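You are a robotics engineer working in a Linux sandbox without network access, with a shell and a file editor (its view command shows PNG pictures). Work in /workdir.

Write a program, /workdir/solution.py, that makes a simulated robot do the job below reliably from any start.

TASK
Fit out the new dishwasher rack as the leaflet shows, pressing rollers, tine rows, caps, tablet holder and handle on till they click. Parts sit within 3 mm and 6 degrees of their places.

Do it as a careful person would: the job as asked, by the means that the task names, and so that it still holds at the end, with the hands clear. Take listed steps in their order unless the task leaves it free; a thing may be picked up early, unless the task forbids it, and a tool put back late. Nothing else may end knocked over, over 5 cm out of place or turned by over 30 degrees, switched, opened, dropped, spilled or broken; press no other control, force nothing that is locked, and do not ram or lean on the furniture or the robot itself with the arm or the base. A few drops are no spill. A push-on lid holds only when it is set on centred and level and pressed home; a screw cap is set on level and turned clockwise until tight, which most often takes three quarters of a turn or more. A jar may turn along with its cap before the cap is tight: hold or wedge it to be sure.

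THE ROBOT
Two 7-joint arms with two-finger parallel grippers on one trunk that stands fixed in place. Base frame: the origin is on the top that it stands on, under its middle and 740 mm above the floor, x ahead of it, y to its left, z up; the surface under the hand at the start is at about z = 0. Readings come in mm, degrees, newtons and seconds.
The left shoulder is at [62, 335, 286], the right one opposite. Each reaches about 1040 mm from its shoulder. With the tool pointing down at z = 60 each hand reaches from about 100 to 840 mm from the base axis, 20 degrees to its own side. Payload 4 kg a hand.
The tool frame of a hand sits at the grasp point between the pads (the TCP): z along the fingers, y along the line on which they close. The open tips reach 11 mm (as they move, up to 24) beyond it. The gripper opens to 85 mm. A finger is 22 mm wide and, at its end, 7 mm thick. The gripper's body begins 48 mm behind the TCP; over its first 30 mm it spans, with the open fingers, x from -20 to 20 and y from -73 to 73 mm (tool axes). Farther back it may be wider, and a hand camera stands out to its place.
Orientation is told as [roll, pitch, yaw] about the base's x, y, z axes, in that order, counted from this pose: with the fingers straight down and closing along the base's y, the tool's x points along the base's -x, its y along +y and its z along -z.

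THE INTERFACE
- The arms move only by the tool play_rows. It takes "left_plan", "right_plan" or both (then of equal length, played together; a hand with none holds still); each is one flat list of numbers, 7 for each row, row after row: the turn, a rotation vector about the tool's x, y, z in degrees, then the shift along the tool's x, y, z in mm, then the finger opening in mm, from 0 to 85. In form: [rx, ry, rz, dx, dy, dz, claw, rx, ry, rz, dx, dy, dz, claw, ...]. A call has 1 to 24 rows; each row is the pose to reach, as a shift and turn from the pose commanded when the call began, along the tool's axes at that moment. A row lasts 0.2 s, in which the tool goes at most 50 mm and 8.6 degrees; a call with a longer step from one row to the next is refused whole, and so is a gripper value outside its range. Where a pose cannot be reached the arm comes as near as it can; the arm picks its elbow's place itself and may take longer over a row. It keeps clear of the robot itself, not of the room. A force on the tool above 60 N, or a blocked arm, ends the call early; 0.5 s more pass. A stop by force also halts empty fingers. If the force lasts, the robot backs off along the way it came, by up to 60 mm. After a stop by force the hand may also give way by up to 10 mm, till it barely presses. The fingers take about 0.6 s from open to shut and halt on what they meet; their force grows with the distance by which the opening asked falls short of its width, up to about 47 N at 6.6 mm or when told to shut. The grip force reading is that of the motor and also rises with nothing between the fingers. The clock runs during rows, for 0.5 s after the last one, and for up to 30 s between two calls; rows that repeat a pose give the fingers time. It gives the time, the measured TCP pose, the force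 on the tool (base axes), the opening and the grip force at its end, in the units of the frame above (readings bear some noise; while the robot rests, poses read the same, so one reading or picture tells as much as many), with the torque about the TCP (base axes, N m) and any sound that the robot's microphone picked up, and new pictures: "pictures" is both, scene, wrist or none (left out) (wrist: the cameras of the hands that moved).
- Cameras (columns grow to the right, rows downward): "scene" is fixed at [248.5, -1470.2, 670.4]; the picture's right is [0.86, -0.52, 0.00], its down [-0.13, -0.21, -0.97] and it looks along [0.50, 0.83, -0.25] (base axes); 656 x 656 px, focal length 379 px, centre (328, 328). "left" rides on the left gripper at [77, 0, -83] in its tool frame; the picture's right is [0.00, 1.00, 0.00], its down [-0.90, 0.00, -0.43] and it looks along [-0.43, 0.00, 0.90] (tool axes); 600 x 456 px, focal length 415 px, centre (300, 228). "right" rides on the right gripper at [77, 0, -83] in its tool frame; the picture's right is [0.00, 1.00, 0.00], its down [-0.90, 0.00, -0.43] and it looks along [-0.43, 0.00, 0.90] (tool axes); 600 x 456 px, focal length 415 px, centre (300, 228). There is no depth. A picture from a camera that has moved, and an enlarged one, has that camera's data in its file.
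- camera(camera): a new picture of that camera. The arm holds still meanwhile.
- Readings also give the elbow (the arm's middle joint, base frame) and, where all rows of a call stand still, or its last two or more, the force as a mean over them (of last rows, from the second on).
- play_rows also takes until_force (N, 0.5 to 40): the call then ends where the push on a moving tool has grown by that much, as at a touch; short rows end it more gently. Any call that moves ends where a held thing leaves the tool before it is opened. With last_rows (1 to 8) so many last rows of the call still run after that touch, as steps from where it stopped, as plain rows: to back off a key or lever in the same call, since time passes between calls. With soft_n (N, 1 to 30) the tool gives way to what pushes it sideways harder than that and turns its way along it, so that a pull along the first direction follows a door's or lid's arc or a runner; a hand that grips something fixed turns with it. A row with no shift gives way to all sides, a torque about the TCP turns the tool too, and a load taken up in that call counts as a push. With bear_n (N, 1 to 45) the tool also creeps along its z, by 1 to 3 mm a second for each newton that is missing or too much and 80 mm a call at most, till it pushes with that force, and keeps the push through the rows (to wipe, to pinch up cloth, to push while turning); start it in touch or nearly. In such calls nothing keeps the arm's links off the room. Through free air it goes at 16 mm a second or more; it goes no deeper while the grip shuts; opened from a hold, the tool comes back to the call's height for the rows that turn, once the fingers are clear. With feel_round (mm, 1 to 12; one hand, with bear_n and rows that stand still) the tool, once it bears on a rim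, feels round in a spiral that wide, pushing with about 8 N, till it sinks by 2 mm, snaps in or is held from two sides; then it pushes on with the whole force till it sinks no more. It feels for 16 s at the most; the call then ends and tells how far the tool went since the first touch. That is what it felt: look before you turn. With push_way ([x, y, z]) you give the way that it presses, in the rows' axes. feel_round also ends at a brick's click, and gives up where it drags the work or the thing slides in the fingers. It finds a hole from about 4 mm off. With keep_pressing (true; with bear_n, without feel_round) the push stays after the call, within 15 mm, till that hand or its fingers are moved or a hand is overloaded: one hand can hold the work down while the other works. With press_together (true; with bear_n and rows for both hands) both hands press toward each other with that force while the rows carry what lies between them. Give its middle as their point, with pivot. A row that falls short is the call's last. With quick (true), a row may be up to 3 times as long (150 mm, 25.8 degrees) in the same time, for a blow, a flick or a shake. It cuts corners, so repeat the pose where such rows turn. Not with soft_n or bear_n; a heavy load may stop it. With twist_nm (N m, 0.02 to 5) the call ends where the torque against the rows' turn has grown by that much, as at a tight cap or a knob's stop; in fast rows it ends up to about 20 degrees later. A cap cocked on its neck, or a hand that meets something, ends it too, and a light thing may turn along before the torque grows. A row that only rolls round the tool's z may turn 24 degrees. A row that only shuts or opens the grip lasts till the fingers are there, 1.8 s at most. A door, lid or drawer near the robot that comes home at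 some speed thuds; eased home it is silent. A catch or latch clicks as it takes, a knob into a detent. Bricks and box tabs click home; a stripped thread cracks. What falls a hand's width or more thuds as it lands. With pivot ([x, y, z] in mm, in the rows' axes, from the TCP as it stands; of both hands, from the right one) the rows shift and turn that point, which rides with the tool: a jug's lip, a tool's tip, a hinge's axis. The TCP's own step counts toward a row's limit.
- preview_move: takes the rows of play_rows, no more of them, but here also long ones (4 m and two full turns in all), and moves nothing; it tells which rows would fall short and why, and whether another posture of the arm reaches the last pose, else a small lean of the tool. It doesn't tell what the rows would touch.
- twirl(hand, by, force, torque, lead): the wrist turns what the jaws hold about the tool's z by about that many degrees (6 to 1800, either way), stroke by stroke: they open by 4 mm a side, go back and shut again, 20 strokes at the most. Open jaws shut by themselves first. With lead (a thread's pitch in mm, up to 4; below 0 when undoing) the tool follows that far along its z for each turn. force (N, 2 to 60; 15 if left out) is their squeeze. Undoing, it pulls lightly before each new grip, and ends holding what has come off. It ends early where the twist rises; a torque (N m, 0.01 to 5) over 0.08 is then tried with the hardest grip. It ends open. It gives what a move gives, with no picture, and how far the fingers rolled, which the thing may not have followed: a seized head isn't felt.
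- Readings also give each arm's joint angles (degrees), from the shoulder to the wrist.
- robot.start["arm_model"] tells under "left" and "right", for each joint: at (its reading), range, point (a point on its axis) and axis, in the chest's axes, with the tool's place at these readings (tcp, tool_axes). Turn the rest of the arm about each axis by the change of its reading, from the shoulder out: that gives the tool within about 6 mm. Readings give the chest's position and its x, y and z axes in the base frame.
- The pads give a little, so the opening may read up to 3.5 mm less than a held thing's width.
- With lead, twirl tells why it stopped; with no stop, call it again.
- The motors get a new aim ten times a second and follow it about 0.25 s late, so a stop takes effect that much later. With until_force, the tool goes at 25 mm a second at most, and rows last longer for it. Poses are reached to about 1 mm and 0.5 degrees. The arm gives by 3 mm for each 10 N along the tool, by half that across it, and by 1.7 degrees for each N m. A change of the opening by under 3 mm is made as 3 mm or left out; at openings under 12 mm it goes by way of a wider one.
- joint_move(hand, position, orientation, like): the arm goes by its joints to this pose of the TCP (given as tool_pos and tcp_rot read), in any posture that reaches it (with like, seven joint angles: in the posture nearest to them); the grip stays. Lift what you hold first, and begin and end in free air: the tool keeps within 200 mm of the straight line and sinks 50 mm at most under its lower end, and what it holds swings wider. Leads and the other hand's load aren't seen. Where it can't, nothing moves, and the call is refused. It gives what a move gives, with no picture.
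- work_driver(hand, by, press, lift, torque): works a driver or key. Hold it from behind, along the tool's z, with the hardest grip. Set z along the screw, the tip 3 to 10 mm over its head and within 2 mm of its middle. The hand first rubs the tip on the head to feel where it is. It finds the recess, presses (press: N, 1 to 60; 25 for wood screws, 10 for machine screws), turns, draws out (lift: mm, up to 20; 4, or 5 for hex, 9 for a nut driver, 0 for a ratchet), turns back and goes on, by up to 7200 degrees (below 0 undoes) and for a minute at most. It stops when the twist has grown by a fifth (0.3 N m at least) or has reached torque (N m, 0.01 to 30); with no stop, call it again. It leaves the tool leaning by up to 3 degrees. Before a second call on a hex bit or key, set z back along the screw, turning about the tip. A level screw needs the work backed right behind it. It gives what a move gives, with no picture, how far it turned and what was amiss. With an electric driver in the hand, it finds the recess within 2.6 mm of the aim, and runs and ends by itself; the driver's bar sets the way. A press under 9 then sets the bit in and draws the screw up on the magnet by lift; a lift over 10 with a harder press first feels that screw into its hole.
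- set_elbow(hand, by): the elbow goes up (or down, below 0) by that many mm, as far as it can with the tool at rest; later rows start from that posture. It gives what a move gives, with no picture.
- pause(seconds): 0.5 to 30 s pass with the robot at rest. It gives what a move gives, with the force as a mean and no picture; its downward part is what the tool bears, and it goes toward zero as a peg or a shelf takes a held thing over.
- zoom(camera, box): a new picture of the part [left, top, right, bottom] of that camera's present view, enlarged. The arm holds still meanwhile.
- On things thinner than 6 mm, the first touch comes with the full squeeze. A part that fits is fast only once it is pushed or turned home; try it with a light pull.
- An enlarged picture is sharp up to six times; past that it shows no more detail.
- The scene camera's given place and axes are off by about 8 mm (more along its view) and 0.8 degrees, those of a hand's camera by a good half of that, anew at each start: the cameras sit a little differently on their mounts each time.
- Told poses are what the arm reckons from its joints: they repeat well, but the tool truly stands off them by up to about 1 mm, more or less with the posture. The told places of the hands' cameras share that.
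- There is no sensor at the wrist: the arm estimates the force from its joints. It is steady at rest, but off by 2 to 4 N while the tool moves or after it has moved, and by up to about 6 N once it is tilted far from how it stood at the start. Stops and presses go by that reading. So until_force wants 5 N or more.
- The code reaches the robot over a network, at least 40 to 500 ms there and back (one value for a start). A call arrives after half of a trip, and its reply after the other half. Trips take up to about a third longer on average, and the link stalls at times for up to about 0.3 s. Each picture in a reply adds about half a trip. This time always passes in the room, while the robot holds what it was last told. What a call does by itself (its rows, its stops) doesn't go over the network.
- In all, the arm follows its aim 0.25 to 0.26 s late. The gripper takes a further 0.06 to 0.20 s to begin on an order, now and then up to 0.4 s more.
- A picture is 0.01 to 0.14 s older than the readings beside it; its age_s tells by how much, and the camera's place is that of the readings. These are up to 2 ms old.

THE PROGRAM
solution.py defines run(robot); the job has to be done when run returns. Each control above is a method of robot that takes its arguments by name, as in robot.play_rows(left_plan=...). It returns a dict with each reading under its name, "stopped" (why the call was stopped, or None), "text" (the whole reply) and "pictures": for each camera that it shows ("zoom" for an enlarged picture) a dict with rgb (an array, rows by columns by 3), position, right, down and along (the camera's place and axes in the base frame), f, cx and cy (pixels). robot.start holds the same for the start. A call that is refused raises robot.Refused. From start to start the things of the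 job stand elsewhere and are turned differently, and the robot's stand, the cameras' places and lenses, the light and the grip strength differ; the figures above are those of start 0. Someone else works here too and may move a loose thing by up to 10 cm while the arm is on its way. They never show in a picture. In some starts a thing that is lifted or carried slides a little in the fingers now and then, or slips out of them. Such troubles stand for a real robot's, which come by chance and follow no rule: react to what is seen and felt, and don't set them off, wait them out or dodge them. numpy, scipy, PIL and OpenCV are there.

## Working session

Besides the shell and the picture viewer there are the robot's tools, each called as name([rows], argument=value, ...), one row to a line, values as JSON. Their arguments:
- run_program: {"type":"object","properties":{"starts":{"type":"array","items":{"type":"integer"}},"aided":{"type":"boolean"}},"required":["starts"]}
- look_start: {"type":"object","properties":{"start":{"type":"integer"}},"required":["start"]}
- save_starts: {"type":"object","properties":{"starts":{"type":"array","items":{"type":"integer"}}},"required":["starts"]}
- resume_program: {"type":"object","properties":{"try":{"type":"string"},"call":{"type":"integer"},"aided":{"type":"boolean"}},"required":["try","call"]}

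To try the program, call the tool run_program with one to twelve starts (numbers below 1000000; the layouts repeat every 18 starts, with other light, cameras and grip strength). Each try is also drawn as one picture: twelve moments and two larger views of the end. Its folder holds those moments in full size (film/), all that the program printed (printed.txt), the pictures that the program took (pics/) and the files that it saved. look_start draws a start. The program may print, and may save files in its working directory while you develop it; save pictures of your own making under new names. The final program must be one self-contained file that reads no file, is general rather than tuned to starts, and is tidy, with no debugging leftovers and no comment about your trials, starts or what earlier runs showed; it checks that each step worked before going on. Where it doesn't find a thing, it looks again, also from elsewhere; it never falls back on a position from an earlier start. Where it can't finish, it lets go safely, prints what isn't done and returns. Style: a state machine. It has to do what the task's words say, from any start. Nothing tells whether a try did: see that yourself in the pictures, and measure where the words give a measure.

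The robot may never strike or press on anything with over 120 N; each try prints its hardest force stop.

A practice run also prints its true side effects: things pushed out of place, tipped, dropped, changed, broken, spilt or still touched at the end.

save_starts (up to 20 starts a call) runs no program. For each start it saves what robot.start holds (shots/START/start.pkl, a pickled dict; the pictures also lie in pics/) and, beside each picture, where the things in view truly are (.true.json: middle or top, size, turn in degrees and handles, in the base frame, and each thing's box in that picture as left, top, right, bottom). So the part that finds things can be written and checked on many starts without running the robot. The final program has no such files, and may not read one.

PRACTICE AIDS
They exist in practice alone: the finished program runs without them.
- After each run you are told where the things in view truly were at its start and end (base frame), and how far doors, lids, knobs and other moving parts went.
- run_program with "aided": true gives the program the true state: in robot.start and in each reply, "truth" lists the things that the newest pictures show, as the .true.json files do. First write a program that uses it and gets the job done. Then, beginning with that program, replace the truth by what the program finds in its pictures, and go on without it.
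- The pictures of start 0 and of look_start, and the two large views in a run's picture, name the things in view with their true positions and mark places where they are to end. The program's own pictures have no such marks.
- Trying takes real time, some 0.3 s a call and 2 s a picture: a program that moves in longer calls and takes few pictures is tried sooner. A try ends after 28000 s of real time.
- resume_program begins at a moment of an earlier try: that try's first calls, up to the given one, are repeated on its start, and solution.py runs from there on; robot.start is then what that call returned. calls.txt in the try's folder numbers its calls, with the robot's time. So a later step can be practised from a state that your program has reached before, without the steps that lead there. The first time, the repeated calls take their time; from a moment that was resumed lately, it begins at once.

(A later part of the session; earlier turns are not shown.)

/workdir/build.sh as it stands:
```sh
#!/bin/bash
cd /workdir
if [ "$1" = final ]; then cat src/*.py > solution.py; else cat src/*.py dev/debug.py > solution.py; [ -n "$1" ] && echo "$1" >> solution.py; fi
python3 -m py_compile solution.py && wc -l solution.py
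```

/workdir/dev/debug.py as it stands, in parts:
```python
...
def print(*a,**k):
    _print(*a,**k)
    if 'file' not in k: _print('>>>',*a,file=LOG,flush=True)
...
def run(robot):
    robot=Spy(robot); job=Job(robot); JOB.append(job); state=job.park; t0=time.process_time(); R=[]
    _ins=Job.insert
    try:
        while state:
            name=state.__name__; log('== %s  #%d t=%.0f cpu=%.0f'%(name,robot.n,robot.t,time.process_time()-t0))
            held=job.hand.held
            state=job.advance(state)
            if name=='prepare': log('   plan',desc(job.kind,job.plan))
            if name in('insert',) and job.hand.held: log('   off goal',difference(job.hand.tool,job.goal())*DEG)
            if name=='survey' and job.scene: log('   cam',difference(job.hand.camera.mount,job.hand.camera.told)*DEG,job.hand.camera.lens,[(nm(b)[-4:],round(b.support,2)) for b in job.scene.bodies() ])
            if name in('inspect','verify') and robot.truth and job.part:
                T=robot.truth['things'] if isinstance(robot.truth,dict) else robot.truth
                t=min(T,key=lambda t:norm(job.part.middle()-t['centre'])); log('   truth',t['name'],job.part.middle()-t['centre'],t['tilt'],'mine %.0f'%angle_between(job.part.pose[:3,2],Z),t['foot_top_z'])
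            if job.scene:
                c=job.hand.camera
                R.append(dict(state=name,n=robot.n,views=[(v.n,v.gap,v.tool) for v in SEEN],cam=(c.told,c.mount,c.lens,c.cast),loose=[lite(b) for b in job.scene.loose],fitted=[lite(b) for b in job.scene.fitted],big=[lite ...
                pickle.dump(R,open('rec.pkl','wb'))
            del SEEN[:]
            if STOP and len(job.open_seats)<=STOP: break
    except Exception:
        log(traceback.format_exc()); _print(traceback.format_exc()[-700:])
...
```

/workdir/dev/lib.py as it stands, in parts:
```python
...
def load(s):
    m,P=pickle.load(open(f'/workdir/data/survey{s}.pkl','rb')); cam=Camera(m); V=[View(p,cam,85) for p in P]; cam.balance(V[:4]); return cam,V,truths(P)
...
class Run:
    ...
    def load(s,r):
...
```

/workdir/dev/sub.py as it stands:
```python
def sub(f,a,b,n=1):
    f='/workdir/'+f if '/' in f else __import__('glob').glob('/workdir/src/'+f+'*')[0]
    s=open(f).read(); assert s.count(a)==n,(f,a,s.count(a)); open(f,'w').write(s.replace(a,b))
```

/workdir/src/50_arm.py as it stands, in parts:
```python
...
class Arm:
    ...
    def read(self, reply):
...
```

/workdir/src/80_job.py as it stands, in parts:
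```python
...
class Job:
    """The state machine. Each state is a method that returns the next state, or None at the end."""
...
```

```bash
cd /workdir && (OMP_NUM_THREADS=1 nohup python3 dev/p1.py 1 3 4 5 6 7 8 9 10 11 12 13 14 15 16 17 > /tmp/p1.out 2>&1 &) ; python3 - <<'EOF'
import json,glob
for f in sorted(glob.glob('/workdir/shots/*/pics/*.true.json'))[:60]:
    j=json.load(open(f)); T=j['things'] if isinstance(j,dict) else j
    for t in T:
        if 'handle' in t['name']: print(f.split('/')[3],{k:v for k,v in t.items() if k!='box'}); break
EOF
```

```text
0 {'name': 'rack handle', 'centre': [167.0, 130.0, 13.0], 'size': [85.0, 17.0, 22.0], 'yaw': -143.0, 'tilt': 90, 'foot_top_z': [4.0, 21.0]}
0 {'name': 'rack handle', 'centre': [167.0, 130.0, 13.0], 'size': [85.0, 17.0, 22.0], 'yaw': -143.0, 'tilt': 90, 'foot_top_z': [4.0, 21.0]}
0 {'name': 'rack handle', 'centre': [167.0, 130.0, 13.0], 'size': [85.0, 17.0, 22.0], 'yaw': -143.0, 'tilt': 90, 'foot_top_z': [4.0, 21.0]}
1 {'name': 'rack handle', 'centre': [122.0, 189.0, 9.0], 'size': [85.0, 17.0, 22.0], 'yaw': 59.0, 'tilt': 90, 'foot_top_z': [0.0, 17.0]}
1 {'name': 'rack handle', 'centre': [122.0, 189.0, 9.0], 'size': [85.0, 17.0, 22.0], 'yaw': 59.0, 'tilt': 90, 'foot_top_z': [0.0, 17.0]}
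1 {'name': 'rack handle', 'centre': [122.0, 189.0, 9.0], 'size': [85.0, 17.0, 22.0], 'yaw': 59.0, 'tilt': 90, 'foot_top_z': [0.0, 17.0]}
10 {'name': 'rack handle', 'centre': [198.0, 127.0, 15.0], 'size': [85.0, 17.0, 22.0], 'yaw': 45.0, 'tilt': 0, 'foot_top_z': [4.0, 26.0]}
10 {'name': 'rack handle', 'centre': [198.0, 127.0, 15.0], 'size': [85.0, 17.0, 22.0], 'yaw': 45.0, 'tilt': 0, 'foot_top_z': [4.0, 26.0]}
10 {'name': 'rack handle', 'centre': [198.0, 127.0, 15.0], 'size': [85.0, 17.0, 22.0], 'yaw': 45.0, 'tilt': 0, 'foot_top_z': [4.0, 26.0]}
11 {'name': 'rack handle', 'centre': [324.0, 297.0, 9.0], 'size': [85.0, 17.0, 22.0], 'yaw': -25.0, 'tilt': 90, 'foot_top_z': [0.0, 17.0]}
11 {'name': 'rack handle', 'centre': [324.0, 297.0, 9.0], 'size': [85.0, 17.0, 22.0], 'yaw': -25.0, 'tilt': 90, 'foot_top_z': [0.0, 17.0]}
11 {'name': 'rack handle', 'centre': [324.0, 297.0, 9.0], 'size': [85.0, 17.0, 22.0], 'yaw': -25.0, 'tilt': 90, 'foot_top_z': [0.0, 17.0]}
12 {'name': 'rack handle', 'centre': [245.0, 114.0, 13.0], 'size': [85.0, 17.0, 22.0], 'yaw': 42.0, 'tilt': 90, 'foot_top_z': [4.0, 21.0]}
12 {'name': 'rack handle', 'centre': [245.0, 114.0, 13.0], 'size': [85.0, 17.0, 22.0], 'yaw': 42.0, 'tilt': 90, 'foot_top_z': [4.0, 21.0]}
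12 {'name': 'rack handle', 'centre': [245.0, 114.0, 13.0], 'size': [85.0, 17.0, 22.0], 'yaw': 42.0, 'tilt': 90, 'foot_top_z': [4.0, 21.0]}
13 {'name': 'rack handle', 'centre': [129.0, 220.0, 9.0], 'size': [85.0, 17.0, 22.0], 'yaw': -154.0, 'tilt': 90, 'foot_top_z': [0.0, 17.0]}
13 {'name': 'rack handle', 'centre': [129.0, 220.0, 9.0], 'size': [85.0, 17.0, 22.0], 'yaw': -154.0, 'tilt': 90, 'foot_top_z': [0.0, 17.0]}
13 {'name': 'rack handle', 'centre': [129.0, 220.0, 9.0], 'size': [85.0, 17.0, 22.0], 'yaw': -154.0, 'tilt': 90, 'foot_top_z': [0.0, 17.0]}
14 {'name': 'rack handle', 'centre': [187.0, 132.0, 15.0], 'size': [85.0, 17.0, 22.0], 'yaw': 46.0, 'tilt': 0, 'foot_top_z': [4.0, 26.0]}
14 {'name': 'rack handle', 'centre': [187.0, 132.0, 15.0], 'size': [85.0, 17.0, 22.0], 'yaw': 46.0, 'tilt': 0, 'foot_top_z': [4.0, 26.0]}
14 {'name': 'rack handle', 'centre': [187.0, 132.0, 15.0], 'size': [85.0, 17.0, 22.0], 'yaw': 46.0, 'tilt': 0, 'foot_top_z': [4.0, 26.0]}
15 {'name': 'rack handle', 'centre': [118.0, 202.0, 9.0], 'size': [85.0, 17.0, 22.0], 'yaw': 150.0, 'tilt': 90, 'foot_top_z': [0.0, 17.0]}
15 {'name': 'rack handle', 'centre': [118.0, 202.0, 9.0], 'size': [85.0, 17.0, 22.0], 'yaw': 150.0, 'tilt': 90, 'foot_top_z': [0.0, 17.0]}
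15 {'name': 'rack handle', 'centre': [118.0, 202.0, 9.0], 'size': [85.0, 17.0, 22.0], 'yaw': 150.0, 'tilt': 90, 'foot_top_z': [0.0, 17.0]}
16 {'name': 'rack handle', 'centre': [146.0, 204.0, 9.0], 'size': [85.0, 17.0, 22.0], 'yaw': 12.0, 'tilt': 90, 'foot_top_z': [0.0, 17.0]}
16 {'name': 'rack handle', 'centre': [146.0, 204.0, 9.0], 'size': [85.0, 17.0, 22.0], 'yaw': 12.0, 'tilt': 90, 'foot_top_z': [0.0, 17.0]}
16 {'name': 'rack handle', 'centre': [146.0, 204.0, 9.0], 'size': [85.0, 17.0, 22.0], 'yaw': 12.0, 'tilt': 90, 'foot_top_z': [0.0, 17.0]}
17 {'name': 'rack handle', 'centre': [198.0, 127.0, 15.0], 'size': [85.0, 17.0, 22.0], 'yaw': 45.0, 'tilt': 0, 'foot_top_z': [4.0, 26.0]}
17 {'name': 'rack handle', 'centre': [198.0, 127.0, 15.0], 'size': [85.0, 17.0, 22.0], 'yaw': 45.0, 'tilt': 0, 'foot_top_z': [4.0, 26.0]}
17 {'name': 'rack handle', 'centre': [198.0, 127.0, 15.0], 'size': [85.0, 17.0, 22.0], 'yaw': 45.0, 'tilt': 0, 'foot_top_z': [4.0, 26.0]}
2 {'name': 'rack handle', 'centre': [199.0, 131.0, 15.0], 'size': [85.0, 17.0, 22.0], 'yaw': 42.0, 'tilt': 0, 'foot_top_z': [4.0, 26.0]}
2 {'name': 'rack handle', 'centre': [199.0, 131.0, 15.0], 'size': [85.0, 17.0, 22.0], 'yaw': 42.0, 'tilt': 0, 'foot_top_z': [4.0, 26.0]}
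2 {'name': 'rack handle', 'centre': [199.0, 131.0, 15.0], 'size': [85.0, 17.0, 22.0], 'yaw': 42.0, 'tilt': 0, 'foot_top_z': [4.0, 26.0]}
3 {'name': 'rack handle', 'centre': [198.0, 168.0, 13.0], 'size': [85.0, 17.0, 22.0], 'yaw': 55.0, 'tilt': 90, 'foot_top_z': [4.0, 21.0]}
3 {'name': 'rack handle', 'centre': [198.0, 168.0, 13.0], 'size': [85.0, 17.0, 22.0], 'yaw': 55.0, 'tilt': 90, 'foot_top_z': [4.0, 21.0]}
3 {'name': 'rack handle', 'centre': [198.0, 168.0, 13.0], 'size': [85.0, 17.0, 22.0], 'yaw': 55.0, 'tilt': 90, 'foot_top_z': [4.0, 21.0]}
4 {'name': 'rack handle', 'centre': [339.0, 293.0, 9.0], 'size': [85.0, 17.0, 22.0], 'yaw': -43.0, 'tilt': 90, 'foot_top_z': [0.0, 17.0]}
4 {'name': 'rack handle', 'centre': [339.0, 293.0, 9.0], 'size': [85.0, 17.0, 22.0], 'yaw': -43.0, 'tilt': 90, 'foot_top_z': [0.0, 17.0]}
4 {'name': 'rack handle', 'centre': [339.0, 293.0, 9.0], 'size': [85.0, 17.0, 22.0], 'yaw': -43.0, 'tilt': 90, 'foot_top_z': [0.0, 17.0]}
5 {'name': 'rack handle', 'centre': [143.0, 198.0, 9.0], 'size': [85.0, 17.0, 22.0], 'yaw': -133.0, 'tilt': 90, 'foot_top_z': [0.0, 17.0]}
5 {'name': 'rack handle', 'centre': [143.0, 198.0, 9.0], 'size': [85.0, 17.0, 22.0], 'yaw': -133.0, 'tilt': 90, 'foot_top_z': [0.0, 17.0]}
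5 {'name': 'rack handle', 'centre': [143.0, 198.0, 9.0], 'size': [85.0, 17.0, 22.0], 'yaw': -133.0, 'tilt': 90, 'foot_top_z': [0.0, 17.0]}
6 {'name': 'rack handle', 'centre': [133.0, 210.0, 9.0], 'size': [85.0, 17.0, 22.0], 'yaw': 6.0, 'tilt': 90, 'foot_top_z': [0.0, 17.0]}
6 {'name': 'rack handle', 'centre': [133.0, 210.0, 9.0], 'size': [85.0, 17.0, 22.0], 'yaw': 6.0, 'tilt': 90, 'foot_top_z': [0.0, 17.0]}
6 {'name': 'rack handle', 'centre': [133.0, 210.0, 9.0], 'size': [85.0, 17.0, 22.0], 'yaw': 6.0, 'tilt': 90, 'foot_top_z': [0.0, 17.0]}
7 {'name': 'rack handle', 'centre': [198.0, 127.0, 15.0], 'size': [85.0, 17.0, 22.0], 'yaw': 45.0, 'tilt': 0, 'foot_top_z': [4.0, 26.0]}
7 {'name': 'rack handle', 'centre': [198.0, 127.0, 15.0], 'size': [85.0, 17.0, 22.0], 'yaw': 45.0, 'tilt': 0, 'foot_top_z': [4.0, 26.0]}
7 {'name': 'rack handle', 'centre': [198.0, 127.0, 15.0], 'size': [85.0, 17.0, 22.0], 'yaw': 45.0, 'tilt': 0, 'foot_top_z': [4.0, 26.0]}
8 {'name': 'rack handle', 'centre': [224.0, 138.0, 13.0], 'size': [85.0, 17.0, 22.0], 'yaw': -119.0, 'tilt': 90, 'foot_top_z': [4.0, 21.0]}
8 {'name': 'rack handle', 'centre': [224.0, 138.0, 13.0], 'size': [85.0, 17.0, 22.0], 'yaw': -119.0, 'tilt': 90, 'foot_top_z': [4.0, 21.0]}
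8 {'name': 'rack handle', 'centre': [224.0, 138.0, 13.0], 'size': [85.0, 17.0, 22.0], 'yaw': -119.0, 'tilt': 90, 'foot_top_z': [4.0, 21.0]}
9 {'name': 'rack handle', 'centre': [198.0, 127.0, 15.0], 'size': [85.0, 17.0, 22.0], 'yaw': 45.0, 'tilt': 0, 'foot_top_z': [4.0, 26.0]}
9 {'name': 'rack handle', 'centre': [198.0, 127.0, 15.0], 'size': [85.0, 17.0, 22.0], 'yaw': 45.0, 'tilt': 0, 'foot_top_z': [4.0, 26.0]}
9 {'name': 'rack handle', 'centre': [198.0, 127.0, 15.0], 'size': [85.0, 17.0, 22.0], 'yaw': 45.0, 'tilt': 0, 'foot_top_z': [4.0, 26.0]}
```

```bash
cd /workdir && python3 - <<'EOF'
exec(open('dev/sub.py').read())
sub('dev/debug.py',"    _ins=Job.insert\n","    if ONLY: job.open_seats=[s for s in job.open_seats if s[0] in ONLY]\n")
sub('dev/debug.py',"STOP=0\n","STOP=0; ONLY=None\n")
EOF
./build.sh "ONLY=[CUP,BASKET,DIVIDER,HANDLE]"
```

```text
2122 solution.py
```

run_program(starts=[0,1,4,7], aided=true)

```text
start 0: the program ran to its end; ended at 506 s after 249 calls; force stops 0; side effects: none; picture: runs/018_start0/film.png
truly, at the start (base frame, mm): wire rack frame middle [461.0, 394.0, 44.0], turned 46.0 degrees; cutlery holder middle [663.0, 529.0, 35.0], turned 45.0 degrees; cutlery divider middle [722.0, 589.0, 45.0], turned 45.0 degrees; tine row middle [371.0, -10.0, 30.0], turned 45.0 degrees; tine row middle [334.0, 26.0, 30.0], turned 45.0 degrees; tine row middle [298.0, 63.0, 30.0], turned 45.0 degrees; tine row middle [260.0, 126.0, 12.0], turned -124.0 degrees; rack handle middle [167.0, 130.0, 13.0], turned -143.0 degrees; roller clip middle [764.0, 410.0, 21.0], turned 45.0 degrees; roller clip middle [802.0, 449.0, 21.0], turned 45.0 degrees; roller clip middle [841.0, 488.0, 21.0], turned 45.0 degrees; roller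 clip middle [945.0, 568.0, 9.0], turned -127.0 degrees; prong cap middle [435.0, 118.0, 11.0], turned 173.0 degrees; prong cap middle [298.0, 260.0, 11.0], turned -29.0 degrees; prong cap middle [447.0, 68.0, 11.0], turned -172.0 degrees; prong cap middle [522.0, 96.0, 7.0], turned -4.0 degrees
truly, at the end (base frame, mm): wire rack frame middle [458.0, 395.0, 44.0], turned 46.0 degrees; cutlery holder middle [493.0, 489.0, 41.0], turned 47.0 degrees; cutlery divider middle [493.0, 489.0, 55.0], turned 47.0 degrees; tine row middle [371.0, -10.0, 30.0], turned 45.0 degrees; tine row middle [334.0, 26.0, 30.0], turned 45.0 degrees; tine row middle [298.0, 63.0, 30.0], turned 45.0 degrees; tine row middle [260.0, 126.0, 12.0], turned -124.0 degrees; rack handle middle [533.0, 325.0, 63.0], turned -133.0 degrees; roller clip middle [764.0, 410.0, 21.0], turned 45.0 degrees; roller clip middle [802.0, 449.0, 21.0], turned 45.0 degrees; roller clip middle [841.0, 488.0, 21.0], turned 45.0 degrees; roller clip middle [945.0, 568.0, 9.0], turned -127.0 degrees; tablet holder middle [565.0, 421.0, 24.0], turned 65.0 degrees; leaflet middle [282.0, 568.0, 133.0], turned 45.0 degrees; parts tray middle [311.0, 92.0, 6.0], turned 45.0 degrees
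fitted a tablet holder
fitted a cutlery holder
fitted a cutlery divider
handle: it slid in the fingers
handle: it slid in the fingers
fitted a handle
the rack is fitted out

start 1: the program ran to its end; ended at 379 s after 209 calls; force stops 0; side effects: none; picture: runs/018_start1/film.png
truly, at the start (base frame, mm): wire rack frame middle [493.0, 372.0, 44.0], turned 45.0 degrees; cutlery holder middle [663.0, 529.0, 35.0], turned 45.0 degrees; cutlery divider middle [723.0, 588.0, 45.0], turned 45.0 degrees; tine row middle [371.0, -11.0, 30.0], turned 45.0 degrees; tine row middle [334.0, 26.0, 30.0], turned 45.0 degrees; tine row middle [298.0, 63.0, 30.0], turned 45.0 degrees; tine row middle [273.0, 97.0, 12.0], turned -142.0 degrees; rack handle middle [122.0, 189.0, 9.0], turned 59.0 degrees; roller clip middle [764.0, 410.0, 21.0], turned 45.0 degrees; roller clip middle [803.0, 449.0, 21.0], turned 45.0 degrees; roller clip middle [841.0, 488.0, 21.0], turned 45.0 degrees; roller clip middle [962.0, 540.0, 9.0], turned 46.0 degrees; prong cap middle [443.0, 117.0, 11.0], turned 162.0 degrees; prong cap middle [350.0, 241.0, 7.0], turned 29.0 degrees; prong cap middle [420.0, 84.0, 11.0], turned -109.0 degrees; prong cap middle [340.0, 196.0, 11.0], turned 39.0 degrees
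truly, at the end (base frame, mm): wire rack frame middle [493.0, 371.0, 44.0], turned 44.0 degrees; cutlery holder middle [532.0, 463.0, 41.0], turned 45.0 degrees; cutlery divider middle [533.0, 463.0, 55.0], turned 44.0 degrees; tine row middle [371.0, -11.0, 30.0], turned 45.0 degrees; tine row middle [334.0, 26.0, 30.0], turned 45.0 degrees; tine row middle [298.0, 63.0, 30.0], turned 45.0 degrees; tine row middle [273.0, 97.0, 12.0], turned -142.0 degrees; rack handle middle [564.0, 298.0, 63.0], turned 44.0 degrees; roller clip middle [764.0, 410.0, 21.0], turned 45.0 degrees; roller clip middle [803.0, 449.0, 21.0], turned 45.0 degrees; roller clip middle [841.0, 488.0, 21.0], turned 45.0 degrees; roller clip middle [962.0, 540.0, 9.0], turned 46.0 degrees; prong cap middle [443.0, 117.0, 11.0], turned 162.0 degrees; prong cap middle [350.0, 241.0, 7.0], turned 29.0 degrees; tablet holder middle [600.0, 393.0, 24.0], turned 173.0 degrees; leaflet middle [300.0, 556.0, 133.0], turned 35.0 degrees
fitted a tablet holder
fitted a cutlery holder
fitted a cutlery divider
fitted a handle
the rack is fitted out

start 4: the program ran to its end; ended at 1888 s after 667 calls; force stops 0; side effects: none; picture: runs/018_start4/film.png
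truly, at the start (base frame, mm): wire rack frame middle [517.0, 381.0, 44.0], turned 126.0 degrees; cutlery holder middle [667.0, 516.0, 35.0], turned 45.0 degrees; cutlery divider middle [727.0, 575.0, 45.0], turned 45.0 degrees; tine row middle [371.0, -11.0, 30.0], turned 45.0 degrees; tine row middle [334.0, 26.0, 30.0], turned 45.0 degrees; tine row middle [298.0, 63.0, 30.0], turned 45.0 degrees; tine row middle [237.0, 124.0, 12.0], turned 108.0 degrees; rack handle middle [339.0, 293.0, 9.0], turned -43.0 degrees; roller clip middle [767.0, 397.0, 21.0], turned 45.0 degrees; roller clip middle [806.0, 436.0, 21.0], turned 45.0 degrees; roller clip middle [845.0, 475.0, 21.0], turned 45.0 degrees; roller clip middle [884.0, 513.0, 21.0], turned 45.0 degrees; prong cap middle [467.0, 95.0, 11.0], turned -48.0 degrees; prong cap middle [318.0, 185.0, 11.0], turned -108.0 degrees; prong cap middle [482.0, 72.0, 11.0], turned -144.0 degrees; prong cap middle [415.0, 140.0, 11.0], turned -11.0 degrees
truly, at the end (base frame, mm): wire rack frame middle [507.0, 383.0, 44.0], turned 131.0 degrees; cutlery holder middle [417.0, 427.0, 41.0], turned -49.0 degrees; cutlery divider middle [418.0, 427.0, 55.0], turned -50.0 degrees; tine row middle [371.0, -11.0, 30.0], turned 45.0 degrees; tine row middle [334.0, 26.0, 30.0], turned 45.0 degrees; tine row middle [298.0, 63.0, 30.0], turned 45.0 degrees; tine row middle [237.0, 124.0, 12.0], turned 108.0 degrees; rack handle middle [585.0, 450.0, 63.0], turned 131.0 degrees; roller clip middle [767.0, 397.0, 21.0], turned 45.0 degrees; roller clip middle [806.0, 436.0, 21.0], turned 45.0 degrees; roller clip middle [845.0, 475.0, 21.0], turned 45.0 degrees; roller clip middle [884.0, 513.0, 21.0], turned 45.0 degrees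; tablet holder middle [492.0, 491.0, 24.0], turned 25.0 degrees; leaflet middle [246.0, 570.0, 133.0], turned 42.0 degrees; parts tray middle [311.0, 92.0, 6.0], turned 45.0 degrees
tablet holder: it did not go on its seat
tablet holder: it did not go on its seat
tablet holder: it did not go on its seat
tablet holder: it did not go on its seat
tablet holder: it did not go on its seat
tablet holder: it did not go on its seat
tablet holder: it is not home
tablet holder: it did not go on its seat
tablet holder: it did not go on its seat
tablet holder: it slid in the fingers
fitted a tablet holder
cutlery holder: the fingers met something
cutlery holder: it is not where it was seen
fitted a cutlery holder
fitted a cutlery divider
fitted a handle
the rack is fitted out

start 7: the program ran to its end; ended at 789 s after 318 calls; force stops 0; side effects: none; picture: runs/018_start7/film.png
truly, at the start (base frame, mm): wire rack frame middle [459.0, 400.0, 44.0], turned 41.0 degrees; cutlery holder middle [663.0, 529.0, 35.0], turned 45.0 degrees; cutlery divider middle [723.0, 588.0, 45.0], turned 45.0 degrees; tine row middle [371.0, -11.0, 30.0], turned 45.0 degrees; tine row middle [334.0, 26.0, 30.0], turned 45.0 degrees; tine row middle [298.0, 63.0, 30.0], turned 45.0 degrees; tine row middle [261.0, 100.0, 30.0], turned 45.0 degrees; rack handle middle [198.0, 127.0, 15.0], turned 45.0 degrees; roller clip middle [764.0, 410.0, 21.0], turned 45.0 degrees; roller clip middle [803.0, 449.0, 21.0], turned 45.0 degrees; roller clip middle [841.0, 488.0, 21.0], turned 45.0 degrees; roller clip middle [965.0, 544.0, 9.0], turned 60.0 degrees; prong cap middle [460.0, 95.0, 11.0], turned 168.0 degrees; prong cap middle [423.0, 133.0, 11.0], turned -93.0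 degrees; prong cap middle [451.0, 57.0, 11.0], turned -160.0 degrees; tablet holder middle [718.0, 680.0, 18.0], turned 161.0 degrees
truly, at the end (base frame, mm): wire rack frame middle [445.0, 386.0, 44.0], turned 39.0 degrees; cutlery holder middle [492.0, 473.0, 41.0], turned 38.0 degrees; cutlery divider middle [393.0, 307.0, 26.0], turned 100.0 degrees; tine row middle [371.0, -11.0, 30.0], turned 45.0 degrees; tine row middle [334.0, 26.0, 30.0], turned 45.0 degrees; tine row middle [298.0, 63.0, 30.0], turned 45.0 degrees; tine row middle [261.0, 100.0, 30.0], turned 45.0 degrees; rack handle middle [198.0, 127.0, 15.0], turned 45.0 degrees; roller clip middle [764.0, 410.0, 21.0], turned 45.0 degrees; roller clip middle [803.0, 449.0, 21.0], turned 45.0 degrees; roller clip middle [841.0, 488.0, 21.0], turned 45.0 degrees; roller clip middle [965.0, 544.0, 9.0], turned 60.0 degrees; prong cap middle [460.0, 95.0, 11.0], turned 168.0 degrees; prong cap middle [423.0, 133.0, 11.0], turned -93.0 degrees; prong cap middle [272.0, 173.0, 11.0], turned -123.0 degrees; prong cap middle [297.0, 298.0, 7.0], turned 46.0 degrees
fitted a tablet holder
fitted a cutlery holder
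cutlery divider: it did not go on its seat
cutlery divider: it slipped out
cutlery divider: no way to take it was found
cutlery divider: no way to take it was found
cutlery divider: no way to take it was found
cutlery divider: no way to take it was found
cutlery divider: no way to take it was found
cutlery divider: no way to take it was found
cutlery divider: no way to take it was found
cutlery divider: no way to take it was found
cutlery divider: no way to take it was found
cutlery divider: no way to take it was found
cutlery divider: no way to take it was found
cutlery divider: no way to take it was found
cutlery divider: no way to take it was found
cutlery divider: no way to take it was found
cutlery divider: no way to take it was found
cutlery divider: no way to take it was found
cutlery divider: no way to take it was found
cutlery divider: no way to take it was found
cutlery divider: no way to take it was found
stopping: too many setbacks
not fitted: cutlery divider, handle
```

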